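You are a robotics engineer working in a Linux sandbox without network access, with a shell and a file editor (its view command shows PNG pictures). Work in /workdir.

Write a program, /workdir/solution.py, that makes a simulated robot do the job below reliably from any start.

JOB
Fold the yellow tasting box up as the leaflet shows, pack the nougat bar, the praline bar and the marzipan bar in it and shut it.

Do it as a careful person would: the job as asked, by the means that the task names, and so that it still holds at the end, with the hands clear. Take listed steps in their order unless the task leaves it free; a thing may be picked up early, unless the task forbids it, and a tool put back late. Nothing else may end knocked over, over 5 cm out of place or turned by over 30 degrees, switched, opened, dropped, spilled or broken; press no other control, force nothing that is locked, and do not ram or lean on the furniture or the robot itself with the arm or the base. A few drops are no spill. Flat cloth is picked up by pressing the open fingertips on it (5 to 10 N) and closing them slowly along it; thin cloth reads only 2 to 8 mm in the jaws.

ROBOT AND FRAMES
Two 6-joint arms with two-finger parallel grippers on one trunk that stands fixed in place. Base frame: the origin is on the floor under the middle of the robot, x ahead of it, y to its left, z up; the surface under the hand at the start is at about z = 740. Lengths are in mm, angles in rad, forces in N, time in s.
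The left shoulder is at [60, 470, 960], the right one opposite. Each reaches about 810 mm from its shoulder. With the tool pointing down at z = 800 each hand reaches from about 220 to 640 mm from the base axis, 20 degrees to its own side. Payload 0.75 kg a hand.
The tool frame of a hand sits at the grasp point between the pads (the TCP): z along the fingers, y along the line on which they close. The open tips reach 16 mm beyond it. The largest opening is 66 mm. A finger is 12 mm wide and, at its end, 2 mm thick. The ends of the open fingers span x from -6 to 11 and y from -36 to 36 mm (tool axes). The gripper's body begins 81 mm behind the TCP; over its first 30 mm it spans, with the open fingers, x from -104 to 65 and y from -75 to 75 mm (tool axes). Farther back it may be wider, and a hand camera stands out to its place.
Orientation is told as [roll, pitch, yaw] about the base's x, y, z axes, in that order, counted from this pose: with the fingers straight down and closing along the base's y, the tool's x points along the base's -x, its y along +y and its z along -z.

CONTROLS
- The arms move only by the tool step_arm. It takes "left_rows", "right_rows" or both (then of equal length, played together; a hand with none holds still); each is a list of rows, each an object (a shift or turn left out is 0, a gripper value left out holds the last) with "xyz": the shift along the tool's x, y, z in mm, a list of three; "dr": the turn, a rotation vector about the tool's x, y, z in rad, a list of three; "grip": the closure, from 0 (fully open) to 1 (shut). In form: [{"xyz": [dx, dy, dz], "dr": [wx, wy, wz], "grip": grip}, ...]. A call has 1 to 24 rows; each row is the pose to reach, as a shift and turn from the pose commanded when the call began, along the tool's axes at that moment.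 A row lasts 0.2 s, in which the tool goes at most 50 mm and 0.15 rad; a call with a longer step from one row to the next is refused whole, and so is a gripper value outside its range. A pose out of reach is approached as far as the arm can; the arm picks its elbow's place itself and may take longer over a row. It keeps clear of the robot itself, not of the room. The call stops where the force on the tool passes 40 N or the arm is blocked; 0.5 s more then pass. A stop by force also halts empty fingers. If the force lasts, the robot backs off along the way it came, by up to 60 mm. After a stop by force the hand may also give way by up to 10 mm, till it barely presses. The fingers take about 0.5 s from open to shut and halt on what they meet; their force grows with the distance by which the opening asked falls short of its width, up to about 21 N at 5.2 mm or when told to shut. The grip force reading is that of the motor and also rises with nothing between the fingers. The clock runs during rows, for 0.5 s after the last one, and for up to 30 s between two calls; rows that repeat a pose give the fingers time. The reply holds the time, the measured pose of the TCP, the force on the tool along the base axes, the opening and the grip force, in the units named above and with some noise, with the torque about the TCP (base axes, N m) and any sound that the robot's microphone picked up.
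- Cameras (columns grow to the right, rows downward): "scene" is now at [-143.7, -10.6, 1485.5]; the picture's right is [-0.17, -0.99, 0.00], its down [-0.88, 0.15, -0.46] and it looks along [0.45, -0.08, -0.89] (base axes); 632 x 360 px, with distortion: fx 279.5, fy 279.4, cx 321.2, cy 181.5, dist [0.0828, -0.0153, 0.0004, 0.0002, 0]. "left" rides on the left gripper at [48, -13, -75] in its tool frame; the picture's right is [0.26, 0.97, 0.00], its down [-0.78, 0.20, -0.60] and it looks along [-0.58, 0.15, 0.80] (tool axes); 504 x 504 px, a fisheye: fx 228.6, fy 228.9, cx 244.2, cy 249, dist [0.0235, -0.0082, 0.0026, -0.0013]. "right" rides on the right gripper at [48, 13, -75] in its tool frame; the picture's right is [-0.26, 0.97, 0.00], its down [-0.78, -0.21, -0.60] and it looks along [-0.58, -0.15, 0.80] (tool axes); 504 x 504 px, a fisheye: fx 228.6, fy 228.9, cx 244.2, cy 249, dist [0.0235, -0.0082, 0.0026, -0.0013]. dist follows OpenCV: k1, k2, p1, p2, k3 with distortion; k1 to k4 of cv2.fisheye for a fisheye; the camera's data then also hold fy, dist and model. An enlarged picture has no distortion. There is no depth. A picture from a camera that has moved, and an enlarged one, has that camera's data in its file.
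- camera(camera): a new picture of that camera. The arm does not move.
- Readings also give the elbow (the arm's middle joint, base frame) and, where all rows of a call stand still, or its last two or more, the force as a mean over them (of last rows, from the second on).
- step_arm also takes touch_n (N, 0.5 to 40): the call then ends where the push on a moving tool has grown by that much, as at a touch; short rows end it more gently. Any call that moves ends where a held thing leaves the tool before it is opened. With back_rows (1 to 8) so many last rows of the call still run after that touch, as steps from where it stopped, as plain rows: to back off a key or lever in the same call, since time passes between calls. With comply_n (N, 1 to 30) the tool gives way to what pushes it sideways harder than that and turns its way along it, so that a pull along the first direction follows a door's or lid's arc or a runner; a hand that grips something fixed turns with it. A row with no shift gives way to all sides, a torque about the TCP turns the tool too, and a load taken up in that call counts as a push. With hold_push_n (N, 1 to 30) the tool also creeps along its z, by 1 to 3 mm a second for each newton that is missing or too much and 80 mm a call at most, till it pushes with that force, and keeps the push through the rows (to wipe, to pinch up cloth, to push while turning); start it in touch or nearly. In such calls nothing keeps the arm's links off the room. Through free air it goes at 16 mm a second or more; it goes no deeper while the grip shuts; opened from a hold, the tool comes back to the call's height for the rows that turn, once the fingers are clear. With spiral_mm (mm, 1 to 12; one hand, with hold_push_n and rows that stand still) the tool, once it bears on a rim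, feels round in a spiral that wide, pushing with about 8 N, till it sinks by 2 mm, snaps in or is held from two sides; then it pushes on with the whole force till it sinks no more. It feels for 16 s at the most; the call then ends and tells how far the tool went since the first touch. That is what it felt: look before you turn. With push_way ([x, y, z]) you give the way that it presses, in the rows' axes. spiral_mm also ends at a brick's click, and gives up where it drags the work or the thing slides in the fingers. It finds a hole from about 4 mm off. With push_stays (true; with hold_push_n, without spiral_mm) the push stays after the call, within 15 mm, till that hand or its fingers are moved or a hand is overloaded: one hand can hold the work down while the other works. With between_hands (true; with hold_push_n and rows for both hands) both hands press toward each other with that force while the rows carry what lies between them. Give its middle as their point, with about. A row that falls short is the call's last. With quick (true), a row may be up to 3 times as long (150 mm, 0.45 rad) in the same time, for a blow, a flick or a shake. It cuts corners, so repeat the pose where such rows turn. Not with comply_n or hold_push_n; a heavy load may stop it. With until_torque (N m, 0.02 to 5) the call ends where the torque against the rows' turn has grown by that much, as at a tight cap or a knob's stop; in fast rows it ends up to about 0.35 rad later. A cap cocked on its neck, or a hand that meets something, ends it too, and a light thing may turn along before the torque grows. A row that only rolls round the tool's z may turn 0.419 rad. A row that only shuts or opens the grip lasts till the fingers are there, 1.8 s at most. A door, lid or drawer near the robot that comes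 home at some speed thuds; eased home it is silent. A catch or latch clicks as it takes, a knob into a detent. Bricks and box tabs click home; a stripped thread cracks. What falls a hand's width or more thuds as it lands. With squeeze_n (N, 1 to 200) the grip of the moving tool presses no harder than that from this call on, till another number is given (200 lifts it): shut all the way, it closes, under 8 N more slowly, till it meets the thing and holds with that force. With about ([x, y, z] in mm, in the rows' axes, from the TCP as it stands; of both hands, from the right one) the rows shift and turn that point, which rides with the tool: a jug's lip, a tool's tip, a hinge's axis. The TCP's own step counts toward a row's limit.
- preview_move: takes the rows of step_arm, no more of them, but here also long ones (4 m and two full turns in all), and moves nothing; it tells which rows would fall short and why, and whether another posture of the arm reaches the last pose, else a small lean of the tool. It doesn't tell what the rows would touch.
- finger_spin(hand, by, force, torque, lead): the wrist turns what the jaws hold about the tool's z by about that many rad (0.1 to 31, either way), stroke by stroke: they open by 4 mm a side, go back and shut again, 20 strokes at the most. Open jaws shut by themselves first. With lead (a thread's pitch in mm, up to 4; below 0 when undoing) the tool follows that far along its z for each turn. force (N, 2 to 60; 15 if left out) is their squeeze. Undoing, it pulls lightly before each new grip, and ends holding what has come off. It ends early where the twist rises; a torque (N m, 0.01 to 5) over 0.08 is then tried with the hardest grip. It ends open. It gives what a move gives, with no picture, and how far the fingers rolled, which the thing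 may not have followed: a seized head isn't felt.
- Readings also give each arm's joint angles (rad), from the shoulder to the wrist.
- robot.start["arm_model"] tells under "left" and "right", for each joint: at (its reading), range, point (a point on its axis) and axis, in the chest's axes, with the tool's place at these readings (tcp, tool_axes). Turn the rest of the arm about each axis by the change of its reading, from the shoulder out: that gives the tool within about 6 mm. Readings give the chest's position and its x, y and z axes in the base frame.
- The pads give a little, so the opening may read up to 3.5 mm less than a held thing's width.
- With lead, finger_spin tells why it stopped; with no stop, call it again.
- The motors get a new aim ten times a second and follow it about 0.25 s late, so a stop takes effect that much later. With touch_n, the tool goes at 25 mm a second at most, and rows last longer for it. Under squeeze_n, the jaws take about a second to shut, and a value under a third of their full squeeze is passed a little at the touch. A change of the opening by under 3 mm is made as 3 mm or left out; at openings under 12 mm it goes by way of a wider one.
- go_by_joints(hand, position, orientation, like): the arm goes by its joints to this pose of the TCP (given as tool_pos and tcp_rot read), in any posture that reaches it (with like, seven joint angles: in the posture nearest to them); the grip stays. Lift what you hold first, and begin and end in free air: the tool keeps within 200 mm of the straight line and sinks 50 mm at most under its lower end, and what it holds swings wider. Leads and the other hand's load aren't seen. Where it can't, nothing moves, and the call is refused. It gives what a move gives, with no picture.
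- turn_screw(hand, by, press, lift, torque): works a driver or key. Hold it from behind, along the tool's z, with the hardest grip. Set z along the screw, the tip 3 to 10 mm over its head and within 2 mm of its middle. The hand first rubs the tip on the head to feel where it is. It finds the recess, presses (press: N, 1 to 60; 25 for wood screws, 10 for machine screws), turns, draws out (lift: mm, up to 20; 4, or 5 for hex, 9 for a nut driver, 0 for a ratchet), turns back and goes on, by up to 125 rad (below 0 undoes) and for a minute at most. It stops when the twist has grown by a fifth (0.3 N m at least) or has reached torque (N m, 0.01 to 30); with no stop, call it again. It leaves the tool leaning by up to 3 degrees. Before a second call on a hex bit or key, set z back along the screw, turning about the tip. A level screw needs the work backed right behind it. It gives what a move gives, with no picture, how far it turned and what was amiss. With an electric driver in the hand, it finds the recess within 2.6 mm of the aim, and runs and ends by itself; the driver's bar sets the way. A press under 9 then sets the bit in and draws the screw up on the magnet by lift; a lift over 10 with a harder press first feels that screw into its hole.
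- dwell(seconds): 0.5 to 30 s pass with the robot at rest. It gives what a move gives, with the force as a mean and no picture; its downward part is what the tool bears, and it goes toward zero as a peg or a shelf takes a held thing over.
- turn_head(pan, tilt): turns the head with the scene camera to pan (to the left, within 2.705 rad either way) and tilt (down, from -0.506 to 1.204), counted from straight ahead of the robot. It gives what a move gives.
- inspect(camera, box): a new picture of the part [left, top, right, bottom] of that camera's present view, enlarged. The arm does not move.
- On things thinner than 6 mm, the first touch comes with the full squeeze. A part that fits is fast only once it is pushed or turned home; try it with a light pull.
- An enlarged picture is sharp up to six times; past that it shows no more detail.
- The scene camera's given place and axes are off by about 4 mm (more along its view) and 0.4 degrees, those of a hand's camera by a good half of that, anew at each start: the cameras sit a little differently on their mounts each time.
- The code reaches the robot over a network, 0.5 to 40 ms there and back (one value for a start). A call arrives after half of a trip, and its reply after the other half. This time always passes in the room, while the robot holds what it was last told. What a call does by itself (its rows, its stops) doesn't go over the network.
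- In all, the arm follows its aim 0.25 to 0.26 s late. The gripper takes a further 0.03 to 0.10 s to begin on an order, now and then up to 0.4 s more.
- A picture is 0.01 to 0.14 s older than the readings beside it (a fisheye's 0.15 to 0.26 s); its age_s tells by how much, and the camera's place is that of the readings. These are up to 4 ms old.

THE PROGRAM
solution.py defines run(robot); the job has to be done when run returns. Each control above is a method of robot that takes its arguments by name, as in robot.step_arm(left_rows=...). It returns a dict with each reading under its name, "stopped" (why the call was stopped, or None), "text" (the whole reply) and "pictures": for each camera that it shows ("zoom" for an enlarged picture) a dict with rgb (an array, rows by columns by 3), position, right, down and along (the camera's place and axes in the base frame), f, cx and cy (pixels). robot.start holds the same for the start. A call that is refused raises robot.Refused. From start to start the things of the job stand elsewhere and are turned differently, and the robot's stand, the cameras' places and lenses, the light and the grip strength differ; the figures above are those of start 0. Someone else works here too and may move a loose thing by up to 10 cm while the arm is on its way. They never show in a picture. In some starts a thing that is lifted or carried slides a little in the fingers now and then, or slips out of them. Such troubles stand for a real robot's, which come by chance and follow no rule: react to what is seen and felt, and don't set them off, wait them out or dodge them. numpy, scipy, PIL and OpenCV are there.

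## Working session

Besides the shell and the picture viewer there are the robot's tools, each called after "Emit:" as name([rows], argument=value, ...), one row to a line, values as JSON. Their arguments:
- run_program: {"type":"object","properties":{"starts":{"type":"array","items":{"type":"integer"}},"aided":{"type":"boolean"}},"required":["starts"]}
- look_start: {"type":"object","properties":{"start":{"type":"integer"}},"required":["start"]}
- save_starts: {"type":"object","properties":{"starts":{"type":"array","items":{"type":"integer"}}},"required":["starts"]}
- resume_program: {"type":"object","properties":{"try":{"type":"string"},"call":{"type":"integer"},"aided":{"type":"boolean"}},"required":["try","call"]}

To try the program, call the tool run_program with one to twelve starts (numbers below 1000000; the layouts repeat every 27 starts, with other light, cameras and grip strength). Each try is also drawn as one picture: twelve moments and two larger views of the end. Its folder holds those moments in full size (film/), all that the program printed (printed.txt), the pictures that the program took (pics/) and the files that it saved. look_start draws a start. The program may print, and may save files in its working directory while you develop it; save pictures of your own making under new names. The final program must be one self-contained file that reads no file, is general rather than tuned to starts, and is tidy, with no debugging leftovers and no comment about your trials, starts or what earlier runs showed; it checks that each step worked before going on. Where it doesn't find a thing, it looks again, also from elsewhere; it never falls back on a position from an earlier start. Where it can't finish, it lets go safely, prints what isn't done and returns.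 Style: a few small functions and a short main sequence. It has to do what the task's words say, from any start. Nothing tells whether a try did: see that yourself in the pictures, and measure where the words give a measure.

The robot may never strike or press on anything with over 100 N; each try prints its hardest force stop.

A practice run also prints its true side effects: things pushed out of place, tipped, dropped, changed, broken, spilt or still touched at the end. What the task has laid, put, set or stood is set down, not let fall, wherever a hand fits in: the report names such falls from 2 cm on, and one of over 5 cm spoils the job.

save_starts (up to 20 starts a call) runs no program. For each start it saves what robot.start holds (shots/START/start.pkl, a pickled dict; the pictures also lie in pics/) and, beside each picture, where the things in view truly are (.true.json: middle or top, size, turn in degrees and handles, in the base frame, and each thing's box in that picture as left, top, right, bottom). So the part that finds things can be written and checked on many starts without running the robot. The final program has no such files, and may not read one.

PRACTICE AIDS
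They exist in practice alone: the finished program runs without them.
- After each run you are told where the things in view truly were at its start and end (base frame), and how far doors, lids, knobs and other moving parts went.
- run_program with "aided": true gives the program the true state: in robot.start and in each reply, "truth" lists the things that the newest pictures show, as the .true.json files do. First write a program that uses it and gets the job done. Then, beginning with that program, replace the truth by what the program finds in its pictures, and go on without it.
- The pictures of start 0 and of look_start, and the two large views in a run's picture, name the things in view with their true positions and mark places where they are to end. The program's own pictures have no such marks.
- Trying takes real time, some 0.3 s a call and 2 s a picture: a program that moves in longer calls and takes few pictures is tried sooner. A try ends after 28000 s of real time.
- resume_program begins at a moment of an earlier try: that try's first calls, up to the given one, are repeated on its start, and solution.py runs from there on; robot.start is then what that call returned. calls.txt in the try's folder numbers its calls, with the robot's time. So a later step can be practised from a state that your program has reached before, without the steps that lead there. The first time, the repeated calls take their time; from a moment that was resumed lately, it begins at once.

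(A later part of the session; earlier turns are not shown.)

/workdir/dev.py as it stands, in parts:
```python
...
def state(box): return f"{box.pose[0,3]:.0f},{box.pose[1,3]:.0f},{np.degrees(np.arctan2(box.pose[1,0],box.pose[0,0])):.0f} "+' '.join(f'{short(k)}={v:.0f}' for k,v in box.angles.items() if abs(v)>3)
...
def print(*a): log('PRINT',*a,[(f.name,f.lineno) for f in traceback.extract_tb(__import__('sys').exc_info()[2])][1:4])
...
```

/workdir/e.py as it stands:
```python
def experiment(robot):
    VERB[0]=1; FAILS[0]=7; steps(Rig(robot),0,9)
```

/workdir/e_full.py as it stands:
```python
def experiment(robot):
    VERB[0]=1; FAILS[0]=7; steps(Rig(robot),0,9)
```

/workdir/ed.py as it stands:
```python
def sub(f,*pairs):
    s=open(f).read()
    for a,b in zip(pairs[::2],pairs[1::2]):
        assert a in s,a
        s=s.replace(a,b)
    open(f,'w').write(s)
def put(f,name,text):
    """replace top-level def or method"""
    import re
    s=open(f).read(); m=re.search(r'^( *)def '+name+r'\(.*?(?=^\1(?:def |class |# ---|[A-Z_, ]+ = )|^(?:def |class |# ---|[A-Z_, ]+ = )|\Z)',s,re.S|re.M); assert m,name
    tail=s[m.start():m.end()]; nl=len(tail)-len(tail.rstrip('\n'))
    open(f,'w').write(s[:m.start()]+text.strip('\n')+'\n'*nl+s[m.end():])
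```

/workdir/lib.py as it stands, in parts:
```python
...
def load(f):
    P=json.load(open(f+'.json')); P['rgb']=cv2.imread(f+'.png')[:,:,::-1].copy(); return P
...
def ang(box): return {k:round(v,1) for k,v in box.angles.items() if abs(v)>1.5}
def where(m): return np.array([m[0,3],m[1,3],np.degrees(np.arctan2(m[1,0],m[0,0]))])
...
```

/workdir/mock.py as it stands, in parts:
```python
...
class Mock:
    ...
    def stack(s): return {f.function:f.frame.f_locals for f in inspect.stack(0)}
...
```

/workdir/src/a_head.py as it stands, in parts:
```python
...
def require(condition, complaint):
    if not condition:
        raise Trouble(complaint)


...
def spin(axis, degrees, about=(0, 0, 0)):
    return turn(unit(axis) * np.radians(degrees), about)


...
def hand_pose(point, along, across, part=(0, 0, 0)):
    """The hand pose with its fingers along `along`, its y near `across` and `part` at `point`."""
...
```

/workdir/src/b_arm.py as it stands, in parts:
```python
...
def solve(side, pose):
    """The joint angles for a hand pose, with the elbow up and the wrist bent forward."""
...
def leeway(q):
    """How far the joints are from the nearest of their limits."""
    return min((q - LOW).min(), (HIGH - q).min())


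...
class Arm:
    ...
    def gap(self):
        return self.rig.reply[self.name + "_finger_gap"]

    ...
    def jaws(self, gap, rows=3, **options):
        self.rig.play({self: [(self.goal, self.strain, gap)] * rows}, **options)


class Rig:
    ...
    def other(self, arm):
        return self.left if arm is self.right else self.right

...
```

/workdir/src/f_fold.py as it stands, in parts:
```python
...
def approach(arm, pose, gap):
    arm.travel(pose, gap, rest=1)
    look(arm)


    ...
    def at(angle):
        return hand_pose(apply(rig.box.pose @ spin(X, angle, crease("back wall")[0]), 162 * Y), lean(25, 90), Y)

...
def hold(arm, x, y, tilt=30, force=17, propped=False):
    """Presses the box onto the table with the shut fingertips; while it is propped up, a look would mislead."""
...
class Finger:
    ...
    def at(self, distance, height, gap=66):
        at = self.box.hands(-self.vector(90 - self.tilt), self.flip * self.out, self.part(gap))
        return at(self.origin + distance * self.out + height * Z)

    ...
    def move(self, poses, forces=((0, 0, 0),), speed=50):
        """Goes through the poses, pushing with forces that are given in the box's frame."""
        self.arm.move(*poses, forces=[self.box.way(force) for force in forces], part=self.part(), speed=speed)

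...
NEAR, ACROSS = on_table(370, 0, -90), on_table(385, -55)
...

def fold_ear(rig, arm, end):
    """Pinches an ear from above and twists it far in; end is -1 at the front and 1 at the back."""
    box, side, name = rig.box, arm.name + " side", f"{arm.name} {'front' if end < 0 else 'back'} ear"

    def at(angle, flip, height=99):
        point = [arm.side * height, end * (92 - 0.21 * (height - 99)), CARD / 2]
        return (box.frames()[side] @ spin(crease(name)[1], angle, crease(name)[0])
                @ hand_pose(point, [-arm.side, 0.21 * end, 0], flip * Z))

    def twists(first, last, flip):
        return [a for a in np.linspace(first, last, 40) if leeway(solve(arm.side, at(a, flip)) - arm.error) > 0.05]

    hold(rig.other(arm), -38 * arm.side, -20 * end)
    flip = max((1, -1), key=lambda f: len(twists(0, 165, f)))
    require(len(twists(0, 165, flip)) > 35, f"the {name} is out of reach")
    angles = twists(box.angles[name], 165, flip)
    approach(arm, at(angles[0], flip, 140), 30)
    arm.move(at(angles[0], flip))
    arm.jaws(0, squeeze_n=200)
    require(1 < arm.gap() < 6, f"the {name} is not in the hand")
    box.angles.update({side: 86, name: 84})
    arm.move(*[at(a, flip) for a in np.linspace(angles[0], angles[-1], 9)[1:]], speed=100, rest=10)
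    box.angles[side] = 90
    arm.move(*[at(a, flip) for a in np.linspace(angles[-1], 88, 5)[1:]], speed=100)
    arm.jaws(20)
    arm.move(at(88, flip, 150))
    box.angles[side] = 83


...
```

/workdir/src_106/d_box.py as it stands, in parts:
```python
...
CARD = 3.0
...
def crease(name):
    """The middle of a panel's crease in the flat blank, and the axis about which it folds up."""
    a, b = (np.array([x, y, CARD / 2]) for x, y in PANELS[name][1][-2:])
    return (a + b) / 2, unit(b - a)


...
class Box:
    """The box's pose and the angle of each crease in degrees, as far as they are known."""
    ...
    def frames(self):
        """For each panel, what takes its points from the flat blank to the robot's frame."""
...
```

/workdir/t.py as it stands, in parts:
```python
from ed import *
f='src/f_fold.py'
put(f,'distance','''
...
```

```bash
cd /workdir && sed -n 1067p solution.py; cat mock.py | head -60
```

```text
    arm.move(*[at(a, flip) for a in np.linspace(angles[0], angles[-1], 9)[1:]], speed=100, rest=10)
"""kinematic smoke test of solution.py: python3 mock.py [start]"""
import sys,os,pickle,copy,inspect,json,types
os.makedirs('/tmp/mock',exist_ok=True); src=open('/workdir/solution.py').read(); os.chdir('/tmp/mock')
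exec(compile(src,'solution.py','exec'))
k=sys.argv[1] if len(sys.argv)>1 else '2'
RES=dict(fold_side=lambda l:{l['name']:82},pry_front=lambda l:{'wall top':20},start_back=lambda l:{'back wall':18},bend_on_lid=lambda l:{l['name']:l['top']*.58})
POSES=[]
class Mock:
    class Refused(Exception): pass
    def __init__(s):
        s.start=pickle.load(open(f'/workdir/shots/{k}/start.pkl','rb')); s.r={a:b for a,b in s.start.items() if a!='pictures'}; s.r['text']=''
        s.cmd={}; s.mount={}; s.held=None; s.thick={}
        for n in 'left','right':
            s.cmd[n]=s.tcp(n); s.mount[n]=inv(s.cmd[n])@camera_pose(s.start['pictures'][n]); sd=1 if n=='right' else -1
            s.cmd[n]=links(sd,solve(sd,s.cmd[n]@shift(TIP))+FRICTION.mean(0))[-1]@shift(-TIP)
        T=json.load(open(f'/workdir/shots/{k}/pics/000_scene.true.json')); T=T['things'] if isinstance(T,dict) else T
        s.bars={'nougat':on_table(412,-315,-68),'praline':on_table(576,-235,72),'marzipan':on_table(358,284,-5)}
        for t in T:
            if t['name']=='yellow tasting box': s.box=Box(on_table(*t['centre'][:2],t['yaw']))
            if t['name'].endswith('bar'): s.bars[t['name'].split()[0]]=on_table(*t['centre'][:2],t['yaw'])
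        s.scene=dict(s.start['pictures']['scene'],position=np.array([-130.8,0,1498.9]),right=-Y,down=np.array([-.7843,0,-.6204]),along=np.array([.6204,0,-.7843]))
    def tcp(s,n):
        m=shift(s.r[n+'_tool_pos']); m[:3,:3]=Rotation.from_euler('xyz',s.r[n+'_tcp_rot']).as_matrix()*[-1,1,-1]; return m
    def stack(s): return {f.function:f.frame.f_locals for f in inspect.stack(0)}
    def go(s,n,m):
        s.cmd[n]=m; sd=1 if n=='right' else -1; m=links(sd,solve(sd,m@shift(TIP))-FRICTION.mean(0))[-1]; st=s.stack()
        if 'play' in st: a=getattr(st['play']['self'],n); m=links(sd,a.goal)[-1]
        m=m@shift(-TIP); s.r[n+'_tool_pos']=m[:3,3].tolist(); s.r[n+'_tcp_rot']=Rotation.from_matrix(m[:3,:3]*[-1,1,-1]).as_euler('xyz').tolist()
    def step_arm(s,**kw):
        st=s.stack(); json.dumps(kw)
        for n in 'left','right':
            if n+'_rows' in kw:
                rows=kw[n+'_rows']; assert len(rows)<=24; POSES.extend((n,st['attempt']['action'].__name__ if 'attempt' in st else '',s.cmd[n]@shift(r['xyz'])@turn(r['dr'])@shift(TIP),r['grip']) for r in rows); r=rows[-1]; s.go(n,s.cmd[n]@shift(r['xyz'])@turn(r['dr'])); g=66*(1-r['grip'])
                if g>1: s.thick[n]=None
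                elif s.thick.get(n) is None:
                    s.thick[n]=0 if 'approach' in st else next((v for f,v in dict(fold_ear=3,bend_inner_wall=3,roll_front=8,take_box=9,pick=35).items() if f in st),0)
                    if 'pick' in st: s.held=n,st['pick']['name'],inv(s.tcp(n))@s.bars[st['pick']['name']]
                s.r[n+'_finger_gap']=g if g>1 else s.thick[n]
                if s.held and s.held[0]==n:
                    s.bars[s.held[1]]=s.tcp(n)@s.held[2]
                    if g>1: s.held=None
        s.r['time_s']+=.5+.2*len(rows)
        for f in RES:
            if f in st: s.later=RES[f](st[f])
        if 'rig' in st.get('attempt',{}): s.rig=st['attempt']['rig']
        return dict(s.r,pictures={},text='heard: click, click' if 'lock_front' in st and 'press' in st and 'hold' not in st else '')
    def go_by_joints(s,hand,position,orientation,like):
        m=shift(position); m[:3,:3]=Rotation.from_euler('xyz',orientation).as_matrix()*[-1,1,-1]; s.go(hand,m); return s.dwell()
    def dwell(s,**k): return dict(s.r,pictures={})
    turn_head=dwell
    def render(s,P):
        if getattr(s,'rig',None):
            s.box=copy.deepcopy(s.rig.box); s.rig=None
            if 'survey' in s.stack(): s.box.angles.update(s.__dict__.pop('later',{}))
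        im=np.full(P['rgb'].shape,140,np.uint8); V=inv(camera_pose(P)); polys=[]
        for fr,(_,o) in zip(s.box.frames().values(),PANELS.values()):
            c=np.column_stack([o,np.full(len(o),1.5)]); p=apply(V@fr,np.linspace(c,np.roll(c,-1,0),8,endpoint=False,axis=1).reshape(-1,3))
            cv2.fillPoly(im,[np.int32(project(P,p)*16)],(190,160,30),cv2.LINE_8,4)
        pts,tn,ins,pn=s.box.visible_edges(P['position'])
        for a,t,i in zip(pts,tn,ins): cv2.line(im,*[tuple(int(v*16) for v in project(P,apply(V,a+(a-i)*.8+e*t))) for e in(-2,2)],(140,130,120),1,cv2.LINE_8,4)
```

```bash
cd /workdir && cat > p.py <<'E'
from ed import *
f='src/f_fold.py'
sub(f,'''    def twists(first, last, flip):
        return [a for a in np.linspace(first, last, 40)''','''    def twists(flip, first=0):
        return [a for a in np.linspace(first, 165, 40)''',
'''    flip = max((1, -1), key=lambda f: len(twists(0, 165, f)))
    require(len(twists(0, 165, flip)) > 35, f"the {name} is out of reach")
    angles = twists(box.angles[name], 165, flip)
    approach(arm, at(angles[0], flip, 140), 30)
    arm.move(at(angles[0], flip))
''','''    flip = max((1, -1), key=lambda f: len(twists(f)))
    require(len(twists(flip)) > 35, f"the {name} is out of reach")
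    first = twists(flip, box.angles[name])[0]
    approach(arm, at(first, flip, 140), 30)
    arm.move(at(first, flip))
''',
'''    arm.move(*[at(a, flip) for a in np.linspace(angles[0], angles[-1], 9)[1:]]''','''    last = twists(flip)[-1]
    arm.move(*[at(a, flip) for a in np.linspace(first, last, 9)[1:]]''',
'np.linspace(angles[-1], 88, 5)','np.linspace(last, 88, 5)')
E
python3 p.py; cp e_full.py e.py; ./mk.sh; timeout 550 python3 mock.py 2>&1 | tail -5
```

```text
#167 PRINT fold_ear: the right hand cannot reach there [('fold_ear', 1068), ('move', 253), ('_p', 1738)]
#536 MARK after 8 shut t 777.1000000000007 real 31
```

```bash
cd /workdir && grep -n -A12 "^#15[0-9] fold_ear" /tmp/mock/log.txt | cut -c1-150 | head -20; cat > t38.py <<'E'
from lib import *
S=pickle.load(open('/tmp/mock/state.pkl','rb')); st,arms,reply=S[167]
box=Box.__new__(Box); box.__dict__.update(st['box']); err=arms[1]['error']; print(ang(box),where(box.pose),err*100)
box.angles['right side']=86
for end in -1,1:
  name=f"right {'front' if end<0 else 'back'} ear"
  for flip in 1,-1:
    print(end,flip)
    for a in range(0,166,27):
        p=box.frames()['right side']@spin(crease(name)[1],a,crease(name)[0])@hand_pose([99,end*92,1.5],[-1,.21*end,0],flip*Z); q=solve(1,p)-err
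        print('  ',a,np.round(q*100),'%.2f'%leeway(q))
E
python3 t38.py
```

```text
51:#159 fold_ear right -1
52-#161  look l [0,0,0] 0.01 368,-1,-90 RS=64 LS=78 LFE=86 LBE=86
53-#163   held (-38, 20) [-38,20,2]
54-#165  look r [0,1,0] 0.01 368,-1,-90 RS=64 LS=76 LFE=85 LBE=86
55-#167 PRINT fold_ear: the right hand cannot reach there [('fold_ear', 1068), ('move', 253), ('_p', 1738)]
56-#176  survey 0.02 367,-1,-90 RS=83 RFE=83 LS=77 LFE=85 LBE=86
57-#176 fold_ear right -1
58-#178  look l [0,0,0] 0.01 367,-1,-90 RS=82 RFE=83 LS=75 LFE=86 LBE=87
59-#180   held (-38, 20) [-38,20,2]
60-#182  look r [0,-1,1] 0.01 367,-1,-90 RS=81 RFE=83 LS=73 LFE=86 LBE=86
61-#191   peek NEAR 3 rail-dummy 186
62-#192  survey 0.02 367,-1,-90 RS=84 RFE=85 LS=73 LFE=87 LBE=85
63-#192 fold_ear right 1
{'right side': np.float64(63.7), 'left side': np.float64(76.3), 'left front ear': np.float64(85.1), 'left back ear': np.float64(86.0)} [367.7  -1.1 -89.9] [ 0.1 -0.  -0.  -0.2 -0.1  0.2]
-1 1
   0 [ 95.  64. 164.  26.  94.  78.] 0.53
   27 [ 95.  63. 167.  33.  85. 119.] 0.54
   54 [ 95.  62. 170.  36.  74. 163.] 0.55
   81 [ 96.  60. 173.  32.  63. 213.] 0.51
   108 [ 97.  59. 174.  19.  56. 271.] 0.24
   135 [  98.   59.  174.   -0.   55. -294.] 0.01
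   162 [ 100.   60.  173.  -16.   60. -233.] 0.48
-1 -1
   0 [  96.   63.  166.   26.   93. -235.] 0.54
   27 [  96.   62.  167.   33.   85. -194.] 0.55
   54 [  96.   62.  169.   35.   74. -149.] 0.55
   81 [ 97.  61. 170.  31.  64. -99.] 0.52
   108 [ 97.  61. 171.  18.  58. -42.] 0.46
   135 [ 98.  60. 171.  -0.  57.  20.] 0.45
   162 [ 99.  61. 171. -16.  62.  80.] 0.50
1 1
   0 [ 80.  81. 130. -13.  84.  89.] 0.36
   27 [ 80.  81. 131.  -2.  78.  34.] 0.36
   54 [ 79.  80. 131.  12.  77. -23.] 0.37
   81 [ 78.  81. 130.  24.  83. -78.] 0.36
   108 [  78.   82.  128.   30.   92. -128.] 0.35
   135 [  77.   83.  126.   30.  103. -174.] 0.34
   162 [  78.   84.  124.   26.  113. -218.] 0.33
1 -1
   0 [  81.   80.  133.  -14.   83. -224.] 0.37
   27 [  80.   79.  135.   -2.   76. -279.] 0.16
   54 [ 79.  79. 135.  12.  75. 291.] 0.04
   81 [ 77.  80. 133.  24.  81. 235.] 0.37
   108 [ 77.  81. 130.  30.  91. 184.] 0.36
   135 [ 76.  83. 126.  30. 103. 138.] 0.34
   162 [ 77.  86. 121.  26. 114.  95.] 0.31
```

```bash
cd /workdir && cat > t38.py <<'E'
from lib import *
for side,nm in (1,'right'),(-1,'left'):
 for end in -1,1:
  for S in 64,76,86:
   o=[]
   for flip in 1,-1:
    box=Box(NEAR); box.angles[nm+' side']=S; name=f"{nm} {'front' if end<0 else 'back'} ear"
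    Q=np.array([solve(side,box.frames()[nm+' side']@spin(crease(name)[1],a,crease(name)[0])@hand_pose([side*99,end*92,1.5],[-side,.21*end,0],flip*Z)) for a in np.linspace(0,165,40)])
    o.append((flip,sum(leeway(q)>.05 for q in Q),round(leeway(Q),2)))
   print(nm,end,S,o)
E
python3 t38.py
```

```text
right -1 64 [(1, np.int64(40), np.float64(0.06)), (-1, np.int64(36), np.float64(-0.1))]
right -1 76 [(1, np.int64(36), np.float64(-0.19)), (-1, np.int64(40), np.float64(0.23))]
right -1 86 [(1, np.int64(35), np.float64(-0.18)), (-1, np.int64(40), np.float64(0.45))]
right 1 64 [(1, np.int64(40), np.float64(0.19)), (-1, np.int64(36), np.float64(-0.14))]
right 1 76 [(1, np.int64(40), np.float64(0.39)), (-1, np.int64(35), np.float64(-0.16))]
right 1 86 [(1, np.int64(40), np.float64(0.32)), (-1, np.int64(35), np.float64(-0.17))]
left -1 64 [(1, np.int64(36), np.float64(-0.1)), (-1, np.int64(40), np.float64(0.06))]
left -1 76 [(1, np.int64(40), np.float64(0.23)), (-1, np.int64(36), np.float64(-0.19))]
left -1 86 [(1, np.int64(40), np.float64(0.45)), (-1, np.int64(35), np.float64(-0.18))]
left 1 64 [(1, np.int64(36), np.float64(-0.14)), (-1, np.int64(40), np.float64(0.19))]
left 1 76 [(1, np.int64(35), np.float64(-0.16)), (-1, np.int64(40), np.float64(0.39))]
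left 1 86 [(1, np.int64(35), np.float64(-0.17)), (-1, np.int64(40), np.float64(0.32))]
```

```bash
cd /workdir && cat > p.py <<'E'
from ed import *
put('src/f_fold.py','fold_ear','''
def fold_ear(rig, arm, end):
    """Pinches an ear from above and twists it far in; end is -1 at the front and 1 at the back."""
    box, side, name = rig.box, arm.name + " side", f"{arm.name} {'front' if end < 0 else 'back'} ear"

    def at(angle, height=99):
        point = [arm.side * height, end * (92 - 0.21 * (height - 99)), CARD / 2]
        return (box.frames()[side] @ spin(crease(name)[1], angle, crease(name)[0])
                @ hand_pose(point, [-arm.side, 0.21 * end, 0], end * arm.side * Z))

    hold(rig.other(arm), -38 * arm.side, -20 * end)
    first = max(box.angles[name] + np.arange(0, 17, 4), key=lambda a: min(leeway(solve(arm.side, at(a)) - arm.error), 0.08))
    approach(arm, at(first, 140), 30)
    arm.move(at(first))
    arm.jaws(0, squeeze_n=200)
    require(1 < arm.gap() < 6, f"the {name} is not in the hand")
    box.angles.update({side: 86, name: 84})
    arm.move(*map(at, np.linspace(first, 165, 9)[1:]), speed=100, rest=10)
    box.angles[side] = 90
    arm.move(*map(at, np.linspace(165, 88, 5)[1:]), speed=100)
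    arm.jaws(20)
    arm.move(at(88, 150))
    box.angles[side] = 83
''')
E
python3 p.py; ./mk.sh; timeout 550 python3 mock.py 2>&1 | tail -5
```

```text
#179 PRINT fold_ear: the right hand cannot reach there [('fold_ear', 1057), ('approach', 837), ('travel', 288)]
#192 PRINT fold_ear: the right hand cannot reach there [('fold_ear', 1057), ('approach', 837), ('travel', 288)]
#205 PRINT fold_ear: the right hand cannot reach there [('fold_ear', 1057), ('approach', 837), ('travel', 288)]
#214 EXC [('experiment', 75), ('steps', 1689), ('fold_ears', 1499), ('fold', 1461), ('persist', 1456)] Trouble('fold_ear has failed four times')
#126 MARK after 2 fold_sides t 143.89999999999992 real 5
```

```bash
cd /workdir && python3 - <<'E'
from ed import *
sub('mock.py',"""            if 'survey' in s.stack()""","""            for n in 'left side','right side':
                if 50<s.box.angles[n]<80: s.box.angles[n]=80
            if 'survey' in s.stack()""")
E
timeout 550 python3 mock.py 2>&1 | tail -5
```

```text
#519 MARK after 8 shut t 760.700000000001 real 31
```

Emit:
run_program(starts=[31,34,35,54,55,56,57,60,63,64,65,66], aided=true)

```text
start 31: the program ran to its end; ended at 909 s after 557 calls; force stops 0; side effects: none; picture: runs/108_start31/film.png
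truly, at the start (base frame, mm): yellow tasting box middle [478.0, -55.0, 741.0], turned 7.0 degrees; nougat bar middle [370.0, -277.0, 750.0], turned 1.0 degrees; yellow tasting box inside top [478.0, -53.0, 743.0], turned 7.0 degrees; praline bar middle [570.0, -272.0, 750.0], turned -176.0 degrees; marzipan bar middle [487.0, 314.0, 750.0], turned -165.0 degrees; yellow tasting box left lid wing middle [369.0, 91.0, 741.0], turned to 0.0 degrees (shut 90.0, open 0.0); yellow tasting box lid flap middle [450.0, 169.0, 741.0], turned to 0.0 degrees (shut 90.0, open 0.0); yellow tasting box lid middle [459.0, 99.0, 741.0], turned to -0.0 degrees (shut 90.0, open 0.0); yellow tasting box left back ear middle [369.0, 12.0, 741.0], turned to 0.0 degrees (shut 90.0, open 0.0); yellow tasting box back wall middle [468.0, 25.0, 741.0], turned to -0.0 degrees (shut 90.0, open 0.0); yellow tasting box right lid wing middle [548.0, 113.0, 741.0], turned to 0.0 degrees (shut 90.0, open 0.0); yellow tasting box inner wall middle [493.0, -178.0, 741.0], turned to 0.0 degrees (shut 90.0, open 0.0); yellow tasting box left front ear middle [389.0, -147.0, 741.0], turned to 0.0 degrees (shut 90.0, open 0.0); yellow tasting box wall top middle [490.0, -156.0, 741.0], turned to -0.0 degrees (shut 90.0, open 0.0); yellow tasting box front wall middle [488.0, -135.0, 741.0], turned to -0.0 degrees (shut 90.0, open 0.0); yellow tasting box left side middle [378.0, -67.0, 741.0], turned to 0.0 degrees (shut 90.0, open 0.0)
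truly, at the end (base frame, mm): yellow tasting box middle [382.0, -57.0, 741.0], turned 2.0 degrees; yellow tasting box inside top [382.0, -55.0, 743.0], turned 2.0 degrees; yellow tasting box wall top middle [383.0, -116.0, 779.0], turned to 85.2 degrees (shut 90.0, open 0.0); yellow tasting box front wall middle [384.0, -119.0, 760.0], turned to 89.2 degrees (shut 90.0, open 0.0); yellow tasting box inner wall middle [383.0, -112.0, 761.0], turned to 93.6 degrees (shut 90.0, open 0.0); yellow tasting box lid flap middle [383.0, -107.0, 759.0], turned to 82.6 degrees (shut 90.0, open 0.0); yellow tasting box left side middle [300.0, -60.0, 760.0], turned to 89.7 degrees (shut 90.0, open 0.0); yellow tasting box left lid wing middle [305.0, -54.0, 762.0], turned to 91.0 degrees (shut 90.0, open 0.0); yellow tasting box lid middle [381.0, -50.0, 776.0], turned to 96.5 degrees (shut 90.0, open 0.0); yellow tasting box right side middle [463.0, -54.0, 760.0], turned to 89.7 degrees (shut 90.0, open 0.0); yellow tasting box right lid wing middle [458.0, -49.0, 762.0], turned to 91.6 degrees (shut 90.0, open 0.0)
truly, parts that move: yellow tasting box left lid wing turns from 90 (shut) to 0 (open) degrees: 0 at the start, -0.1 to 156.4 on the way, 91 at the end; yellow tasting box lid flap turns from 90 (shut) to 0 (open) degrees: 0 at the start, 0 to 115.2 on the way, 82.6 at the end; yellow tasting box lid turns from 90 (shut) to 0 (open) degrees: -0 at the start, -0.1 to 96.5 on the way, 96.5 at the end; yellow tasting box left back ear turns from 90 (shut) to 0 (open) degrees: 0 at the start, -0.9 to 149.8 on the way, 89.7 at the end; yellow tasting box back wall turns from 90 (shut) to 0 (open) degrees: -0 at the start, -5 to 90.8 on the way, 86.3 at the end; yellow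 tasting box right lid wing turns from 90 (shut) to 0 (open) degrees: 0 at the start, 0 to 158 on the way, 91.6 at the end; yellow tasting box inner wall turns from 90 (shut) to 0 (open) degrees: 0 at the start, 0 to 125 on the way, 93.6 at the end; yellow tasting box left front ear turns from 90 (shut) to 0 (open) degrees: 0 at the start, -0.9 to 151.3 on the way, 89.4 at the end

start 34: the program ran to its end; ended at 926 s after 564 calls; force stops 0; side effects: none; picture: runs/108_start34/film.png
truly, at the start (base frame, mm): yellow tasting box middle [479.0, 103.0, 741.0], turned 15.0 degrees; nougat bar middle [546.0, -268.0, 750.0], turned -113.0 degrees; yellow tasting box inside top [478.0, 105.0, 743.0], turned 15.0 degrees; praline bar middle [638.0, -196.0, 750.0], turned 121.0 degrees; marzipan bar middle [323.0, -6.0, 750.0], turned 88.0 degrees; yellow tasting box left side middle [382.0, 77.0, 741.0], turned to 0.0 degrees (shut 90.0, open 0.0); yellow tasting box left back ear middle [361.0, 153.0, 741.0], turned to 0.0 degrees (shut 90.0, open 0.0); yellow tasting box left front ear middle [404.0, -1.0, 741.0], turned to 0.0 degrees (shut 90.0, open 0.0); yellow tasting box left lid wing middle [349.0, 231.0, 741.0], turned to 0.0 degrees (shut 90.0, open 0.0); yellow tasting box back wall middle [457.0, 181.0, 741.0], turned to -0.0 degrees (shut 90.0, open 0.0); yellow tasting box front wall middle [500.0, 26.0, 741.0], turned to -0.0 degrees (shut 90.0, open 0.0); yellow tasting box wall top middle [506.0, 5.0, 741.0], turned to -0.0 degrees (shut 90.0, open 0.0); yellow tasting box lid middle [437.0, 253.0, 741.0], turned to -0.0 degrees (shut 90.0, open 0.0); yellow tasting box inner wall middle [511.0, -16.0, 741.0], turned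 to 0.0 degrees (shut 90.0, open 0.0); yellow tasting box right side middle [575.0, 130.0, 741.0], turned to 0.0 degrees (shut 90.0, open 0.0); yellow tasting box right back ear middle [554.0, 206.0, 741.0], turned to 0.0 degrees (shut 90.0, open 0.0)
truly, at the end (base frame, mm): yellow tasting box middle [383.0, -52.0, 741.0], turned 0.0 degrees; yellow tasting box inside top [383.0, -50.0, 743.0], turned 0.0 degrees; yellow tasting box wall top middle [383.0, -111.0, 779.0], turned to 85.2 degrees (shut 90.0, open 0.0); yellow tasting box front wall middle [383.0, -114.0, 760.0], turned to 89.2 degrees (shut 90.0, open 0.0); yellow tasting box inner wall middle [383.0, -107.0, 761.0], turned to 93.6 degrees (shut 90.0, open 0.0); yellow tasting box lid flap middle [383.0, -102.0, 762.0], turned to 83.9 degrees (shut 90.0, open 0.0); class paper cup middle [302.0, 784.0, 788.0], turned -45.0 degrees; yellow tasting box left side middle [301.0, -52.0, 760.0], turned to 89.2 degrees (shut 90.0, open 0.0); yellow tasting box left lid wing middle [307.0, -47.0, 764.0], turned to 96.3 degrees (shut 90.0, open 0.0); yellow tasting box lid middle [383.0, -45.0, 777.0], turned to 95.1 degrees (shut 90.0, open 0.0)
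truly, parts that move: yellow tasting box left side turns from 90 (shut) to 0 (open) degrees: 0 at the start, -0.2 to 135.7 on the way, 89.2 at the end; yellow tasting box left back ear turns from 90 (shut) to 0 (open) degrees: 0 at the start, -3.1 to 150.1 on the way, 89.3 at the end; yellow tasting box left front ear turns from 90 (shut) to 0 (open) degrees: 0 at the start, -3.1 to 148.6 on the way, 89.4 at the end; yellow tasting box left lid wing turns from 90 (shut) to 0 (open) degrees: 0 at the start, -0.1 to 166.5 on the way, 96.3 at the end; yellow tasting box back wall turns from 90 (shut) to 0 (open) degrees: -0 at the start, -0.4 to 90.7 on the way, 86.1 at the end; yellow tasting box front wall turns from 90 (shut) to 0 (open) degrees: -0 at the start, -0.1 to 91 on the way, 89.2 at the end; yellow tasting box wall top turns from 90 (shut) to 0 (open) degrees: -0 at the start, -0 to 87.2 on the way, 85.2 at the end; yellow tasting box lid turns from 90 (shut) to 0 (open) degrees: -0 at the start, -0.2 to 95.1 on the way, 95.1 at the end

start 35: the program ran to its end; ended at 1026 s after 635 calls; force stops 1, the hardest at 40 N; side effects: none; picture: runs/108_start35/film.png
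truly, at the start (base frame, mm): yellow tasting box middle [484.0, 77.0, 741.0], turned -33.0 degrees; nougat bar middle [575.0, -227.0, 750.0], turned -35.0 degrees; yellow tasting box inside top [485.0, 78.0, 743.0], turned -33.0 degrees; praline bar middle [377.0, -240.0, 750.0], turned -175.0 degrees; marzipan bar middle [394.0, 271.0, 750.0], turned 78.0 degrees; yellow tasting box inner wall middle [417.0, -27.0, 741.0], turned to 0.0 degrees (shut 90.0, open 0.0); yellow tasting box left side middle [400.0, 132.0, 741.0], turned to 0.0 degrees (shut 90.0, open 0.0); yellow tasting box left front ear middle [356.0, 64.0, 741.0], turned to 0.0 degrees (shut 90.0, open 0.0); yellow tasting box wall top middle [428.0, -9.0, 741.0], turned to -0.0 degrees (shut 90.0, open 0.0); yellow tasting box left back ear middle [444.0, 198.0, 741.0], turned to 0.0 degrees (shut 90.0, open 0.0); yellow tasting box front wall middle [440.0, 10.0, 741.0], turned to -0.0 degrees (shut 90.0, open 0.0); yellow tasting box right front ear middle [524.0, -45.0, 741.0], turned to -0.0 degrees (shut 90.0, open 0.0); yellow tasting box back wall middle [528.0, 144.0, 741.0], turned to -0.0 degrees (shut 90.0, open 0.0); yellow tasting box left lid wing middle [495.0, 258.0, 741.0], turned to 0.0 degrees (shut 90.0, open 0.0); yellow tasting box lid middle [569.0, 207.0, 741.0], turned to -0.0 degrees (shut 90.0, open 0.0); yellow tasting box right side middle [568.0, 22.0, 741.0], turned to 0.0 degrees (shut 90.0, open 0.0)
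truly, at the end (base frame, mm): yellow tasting box middle [381.0, -64.0, 741.0], turned 1.0 degrees; yellow tasting box inside top [381.0, -62.0, 743.0], turned 1.0 degrees; yellow tasting box wall top middle [382.0, -122.0, 779.0], turned to 88.3 degrees (shut 90.0, open 0.0); yellow tasting box front wall middle [382.0, -126.0, 760.0], turned to 89.2 degrees (shut 90.0, open 0.0); yellow tasting box inner wall middle [382.0, -118.0, 761.0], turned to 90.6 degrees (shut 90.0, open 0.0); yellow tasting box lid flap middle [382.0, -114.0, 758.0], turned to 82.1 degrees (shut 90.0, open 0.0); yellow tasting box left side middle [299.0, -65.0, 760.0], turned to 89.9 degrees (shut 90.0, open 0.0); yellow tasting box left lid wing middle [304.0, -59.0, 762.0], turned to 91.6 degrees (shut 90.0, open 0.0); yellow tasting box lid middle [381.0, -56.0, 775.0], turned to 97.0 degrees (shut 90.0, open 0.0); yellow tasting box right side middle [462.0, -63.0, 760.0], turned to 89.9 degrees (shut 90.0, open 0.0)
truly, parts that move: yellow tasting box inner wall turns from 90 (shut) to 0 (open) degrees: 0 at the start, 0 to 125.6 on the way, 90.6 at the end; yellow tasting box left side turns from 90 (shut) to 0 (open) degrees: 0 at the start, -0.1 to 143.6 on the way, 89.9 at the end; yellow tasting box left front ear turns from 90 (shut) to 0 (open) degrees: 0 at the start, -22.1 to 150 on the way, 89.5 at the end; yellow tasting box wall top turns from 90 (shut) to 0 (open) degrees: -0 at the start, -0.1 to 89.9 on the way, 88.3 at the end; yellow tasting box left back ear turns from 90 (shut) to 0 (open) degrees: 0 at the start, -22 to 146.7 on the way, 89.4 at the end; yellow tasting box front wall turns from 90 (shut) to 0 (open) degrees: -0 at the start, -0.1 to 90.8 on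 the way, 89.2 at the end; yellow tasting box right front ear turns from 90 (shut) to 0 (open) degrees: -0 at the start, -7.3 to 147.4 on the way, 89.5 at the end; yellow tasting box back wall turns from 90 (shut) to 0 (open) degrees: -0 at the start, -0.1 to 90.8 on the way, 86.3 at the end

start 54: the program ran to its end; ended at 888 s after 545 calls; force stops 0; side effects: none; picture: runs/108_start54/film.png
truly, at the start (base frame, mm): yellow tasting box middle [451.0, 51.0, 741.0], turned -165.0 degrees; nougat bar middle [348.0, -268.0, 750.0], turned -109.0 degrees; yellow tasting box inside top [451.0, 49.0, 743.0], turned -165.0 degrees; praline bar middle [462.0, -299.0, 750.0], turned -160.0 degrees; marzipan bar middle [493.0, 418.0, 750.0], turned -143.0 degrees; yellow tasting box inner wall middle [418.0, 170.0, 741.0], turned to 0.0 degrees (shut 90.0, open 0.0); yellow tasting box wall top middle [424.0, 149.0, 741.0], turned to -0.0 degrees (shut 90.0, open 0.0); yellow tasting box front wall middle [429.0, 128.0, 741.0], turned to -0.0 degrees (shut 90.0, open 0.0); yellow tasting box right front ear middle [333.0, 102.0, 741.0], turned to -0.0 degrees (shut 90.0, open 0.0); yellow tasting box right lid wing middle [405.0, -125.0, 741.0], turned to 0.0 degrees (shut 90.0, open 0.0); yellow tasting box right back ear middle [375.0, -52.0, 741.0], turned to 0.0 degrees (shut 90.0, open 0.0); yellow tasting box left front ear middle [526.0, 155.0, 741.0], turned to 0.0 degrees (shut 90.0, open 0.0); yellow tasting box right side middle [354.0, 24.0, 741.0], turned to 0.0 degrees (shut 90.0, open 0.0); yellow tasting box lid middle [492.0, -99.0, 741.0], turned to -0.0 degrees (shut 90.0, open 0.0); yellow tasting box left side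 middle [547.0, 77.0, 741.0], turned to 0.0 degrees (shut 90.0, open 0.0); yellow tasting box back wall middle [472.0, -27.0, 741.0], turned to -0.0 degrees (shut 90.0, open 0.0)
truly, at the end (base frame, mm): yellow tasting box middle [383.0, -57.0, 741.0], turned 0.0 degrees; yellow tasting box inside top [383.0, -56.0, 743.0], turned 0.0 degrees; yellow tasting box wall top middle [384.0, -116.0, 779.0], turned to 84.7 degrees (shut 90.0, open 0.0); yellow tasting box front wall middle [384.0, -119.0, 760.0], turned to 89.2 degrees (shut 90.0, open 0.0); yellow tasting box inner wall middle [384.0, -112.0, 761.0], turned to 94.1 degrees (shut 90.0, open 0.0); yellow tasting box lid flap middle [384.0, -107.0, 759.0], turned to 82.6 degrees (shut 90.0, open 0.0); yellow tasting box left side middle [302.0, -58.0, 760.0], turned to 89.7 degrees (shut 90.0, open 0.0); yellow tasting box left lid wing middle [307.0, -52.0, 762.0], turned to 95.5 degrees (shut 90.0, open 0.0); yellow tasting box lid middle [383.0, -50.0, 776.0], turned to 96.4 degrees (shut 90.0, open 0.0)
truly, parts that move: yellow tasting box inner wall turns from 90 (shut) to 0 (open) degrees: 0 at the start, 0 to 125.7 on the way, 94.1 at the end; yellow tasting box wall top turns from 90 (shut) to 0 (open) degrees: -0 at the start, -0 to 86.4 on the way, 84.7 at the end; yellow tasting box front wall turns from 90 (shut) to 0 (open) degrees: -0 at the start, -0.1 to 90.8 on the way, 89.2 at the end; yellow tasting box right front ear turns from 90 (shut) to 0 (open) degrees: -0 at the start, -5.5 to 150.7 on the way, 89.5 at the end; yellow tasting box right lid wing turns from 90 (shut) to 0 (open) degrees: 0 at the start, 0 to 161.5 on the way, 93.7 at the end; yellow tasting box right back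 ear turns from 90 (shut) to 0 (open) degrees: 0 at the start, -5.4 to 148.1 on the way, 89.7 at the end; yellow tasting box left front ear turns from 90 (shut) to 0 (open) degrees: 0 at the start, -18.6 to 147.6 on the way, 89.4 at the end; yellow tasting box right side turns from 90 (shut) to 0 (open) degrees: 0 at the start, -0.1 to 136.8 on the way, 89.7 at the end

start 55: the program ran to its end; ended at 927 s after 571 calls; force stops 0; side effects: none; picture: runs/108_start55/film.png
truly, at the start (base frame, mm): yellow tasting box middle [389.0, 81.0, 741.0], turned 157.0 degrees; nougat bar middle [358.0, -293.0, 750.0], turned 175.0 degrees; yellow tasting box inside top [389.0, 79.0, 743.0], turned 157.0 degrees; praline bar middle [468.0, -255.0, 750.0], turned -18.0 degrees; marzipan bar middle [407.0, 328.0, 750.0], turned 24.0 degrees; yellow tasting box front wall middle [420.0, 155.0, 741.0], turned to -0.0 degrees (shut 90.0, open 0.0); yellow tasting box wall top middle [429.0, 175.0, 741.0], turned to -0.0 degrees (shut 90.0, open 0.0); yellow tasting box left lid wing middle [411.0, -100.0, 741.0], turned to 0.0 degrees (shut 90.0, open 0.0); yellow tasting box inner wall middle [437.0, 195.0, 741.0], turned to 0.0 degrees (shut 90.0, open 0.0); yellow tasting box right front ear middle [328.0, 194.0, 741.0], turned to 0.0 degrees (shut 90.0, open 0.0); yellow tasting box lid flap middle [302.0, -128.0, 741.0], turned to 0.0 degrees (shut 90.0, open 0.0); yellow tasting box lid middle [329.0, -63.0, 741.0], turned to -0.0 degrees (shut 90.0, open 0.0); yellow tasting box right side middle [297.0, 119.0, 741.0], turned to 0.0 degrees (shut 90.0, open 0.0); yellow tasting box left back ear middle [450.0, -31.0, 741.0], turned to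 0.0 degrees (shut 90.0, open 0.0); yellow tasting box left front ear middle [513.0, 117.0, 741.0], turned to 0.0 degrees (shut 90.0, open 0.0); yellow tasting box left side middle [482.0, 42.0, 741.0], turned to 0.0 degrees (shut 90.0, open 0.0)
truly, at the end (base frame, mm): yellow tasting box middle [389.0, -62.0, 741.0], turned 0.0 degrees; yellow tasting box inside top [389.0, -60.0, 743.0], turned 0.0 degrees; yellow tasting box wall top middle [389.0, -120.0, 779.0], turned to 84.8 degrees (shut 90.0, open 0.0); yellow tasting box front wall middle [389.0, -124.0, 760.0], turned to 89.2 degrees (shut 90.0, open 0.0); yellow tasting box inner wall middle [389.0, -117.0, 761.0], turned to 94.0 degrees (shut 90.0, open 0.0); yellow tasting box lid flap middle [389.0, -112.0, 759.0], turned to 85.0 degrees (shut 90.0, open 0.0); yellow tasting box left side middle [307.0, -62.0, 760.0], turned to 89.4 degrees (shut 90.0, open 0.0); yellow tasting box left lid wing middle [313.0, -58.0, 762.0], turned to 94.5 degrees (shut 90.0, open 0.0); yellow tasting box lid middle [389.0, -56.0, 776.0], turned to 94.7 degrees (shut 90.0, open 0.0); yellow tasting box right side middle [470.0, -61.0, 760.0], turned to 89.4 degrees (shut 90.0, open 0.0); yellow tasting box right lid wing middle [466.0, -57.0, 762.0], turned to 89.3 degrees (shut 90.0, open 0.0)
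truly, parts that move: yellow tasting box front wall turns from 90 (shut) to 0 (open) degrees: -0 at the start, -0.1 to 90.9 on the way, 89.2 at the end; yellow tasting box wall top turns from 90 (shut) to 0 (open) degrees: -0 at the start, -0 to 84.8 on the way, 84.8 at the end; yellow tasting box left lid wing turns from 90 (shut) to 0 (open) degrees: 0 at the start, 0 to 161 on the way, 94.5 at the end; yellow tasting box inner wall turns from 90 (shut) to 0 (open) degrees: 0 at the start, 0 to 127.5 on the way, 94 at the end; yellow tasting box right front ear turns from 90 (shut) to 0 (open) degrees: 0 at the start, -3.3 to 152.4 on the way, 89.5 at the end; yellow tasting box lid flap turns from 90 (shut) to 0 (open) degrees: 0 at the start, 0 to 115.3 on the way, 85 at the end; yellow tasting box lid turns from 90 (shut) to 0 (open) degrees: -0 at the start, -0.2 to 94.7 on the way, 94.7 at the end; yellow tasting box right side turns from 90 (shut) to 0 (open) degrees: 0 at the start, -0.1 to 135.8 on the way, 89.4 at the end

start 56: the program ran to its end; ended at 916 s after 578 calls; force stops 0; side effects: none; picture: runs/108_start56/film.png
truly, at the start (base frame, mm): yellow tasting box middle [435.0, 21.0, 741.0], turned -26.0 degrees; nougat bar middle [412.0, -315.0, 750.0], turned -68.0 degrees; yellow tasting box inside top [436.0, 23.0, 743.0], turned -26.0 degrees; praline bar middle [576.0, -255.0, 750.0], turned 72.0 degrees; marzipan bar middle [358.0, 284.0, 750.0], turned -5.0 degrees; yellow tasting box left back ear middle [380.0, 136.0, 741.0], turned to 0.0 degrees (shut 90.0, open 0.0); yellow tasting box left side middle [345.0, 65.0, 741.0], turned to 0.0 degrees (shut 90.0, open 0.0); yellow tasting box inner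 wall middle [381.0, -90.0, 741.0], turned to 0.0 degrees (shut 90.0, open 0.0); yellow tasting box left lid wing middle [423.0, 203.0, 741.0], turned to 0.0 degrees (shut 90.0, open 0.0); yellow tasting box left front ear middle [310.0, -8.0, 741.0], turned to 0.0 degrees (shut 90.0, open 0.0); yellow tasting box wall top middle [391.0, -71.0, 741.0], turned to -0.0 degrees (shut 90.0, open 0.0); yellow tasting box back wall middle [470.0, 94.0, 741.0], turned to -0.0 degrees (shut 90.0, open 0.0); yellow tasting box front wall middle [400.0, -51.0, 741.0], turned to -0.0 degrees (shut 90.0, open 0.0); yellow tasting box lid middle [503.0, 161.0, 741.0], turned to -0.0 degrees (shut 90.0, open 0.0); yellow tasting box right front ear middle [490.0, -95.0, 741.0], turned to -0.0 degrees (shut 90.0, open 0.0); yellow tasting box lid flap middle [534.0, 224.0, 741.0], turned to 0.0 degrees (shut 90.0, open 0.0)
truly, at the end (base frame, mm): yellow tasting box middle [389.0, -50.0, 741.0], turned 1.0 degrees; yellow tasting box inside top [389.0, -48.0, 743.0], turned 1.0 degrees; yellow tasting box wall top middle [390.0, -108.0, 779.0], turned to 89.0 degrees (shut 90.0, open 0.0); yellow tasting box front wall middle [391.0, -112.0, 760.0], turned to 89.1 degrees (shut 90.0, open 0.0); yellow tasting box inner wall middle [390.0, -105.0, 760.0], turned to 89.9 degrees (shut 90.0, open 0.0); yellow tasting box lid flap middle [390.0, -100.0, 758.0], turned to 82.1 degrees (shut 90.0, open 0.0); yellow tasting box left side middle [307.0, -52.0, 760.0], turned to 89.8 degrees (shut 90.0, open 0.0); yellow tasting box left lid wing middle [313.0, -46.0, 762.0], turned to 94.7 degrees (shut 90.0, open 0.0); yellow tasting box lid middle [389.0, -42.0, 775.0], turned to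 97.0 degrees (shut 90.0, open 0.0)
truly, parts that move: yellow tasting box left back ear turns from 90 (shut) to 0 (open) degrees: 0 at the start, -6 to 145 on the way, 89.3 at the end; yellow tasting box left side turns from 90 (shut) to 0 (open) degrees: 0 at the start, -0.1 to 136.9 on the way, 89.8 at the end; yellow tasting box inner wall turns from 90 (shut) to 0 (open) degrees: 0 at the start, 0 to 124.5 on the way, 89.9 at the end; yellow tasting box left lid wing turns from 90 (shut) to 0 (open) degrees: 0 at the start, -0.1 to 162.3 on the way, 94.7 at the end; yellow tasting box left front ear turns from 90 (shut) to 0 (open) degrees: 0 at the start, -6 to 148.5 on the way, 89.4 at the end; yellow tasting box wall top turns from 90 (shut) to 0 (open) degrees: -0 at the start, -0 to 90.7 on the way, 89 at the end; yellow tasting box back wall turns from 90 (shut) to 0 (open) degrees: -0 at the start, -0.3 to 90.7 on the way, 86.4 at the end; yellow tasting box front wall turns from 90 (shut) to 0 (open) degrees: -0 at the start, -0.1 to 90.9 on the way, 89.1 at the end

start 57: the program ran to its end; ended at 957 s after 590 calls; force stops 1, the hardest at 40 N; side effects: none; picture: runs/108_start57/film.png
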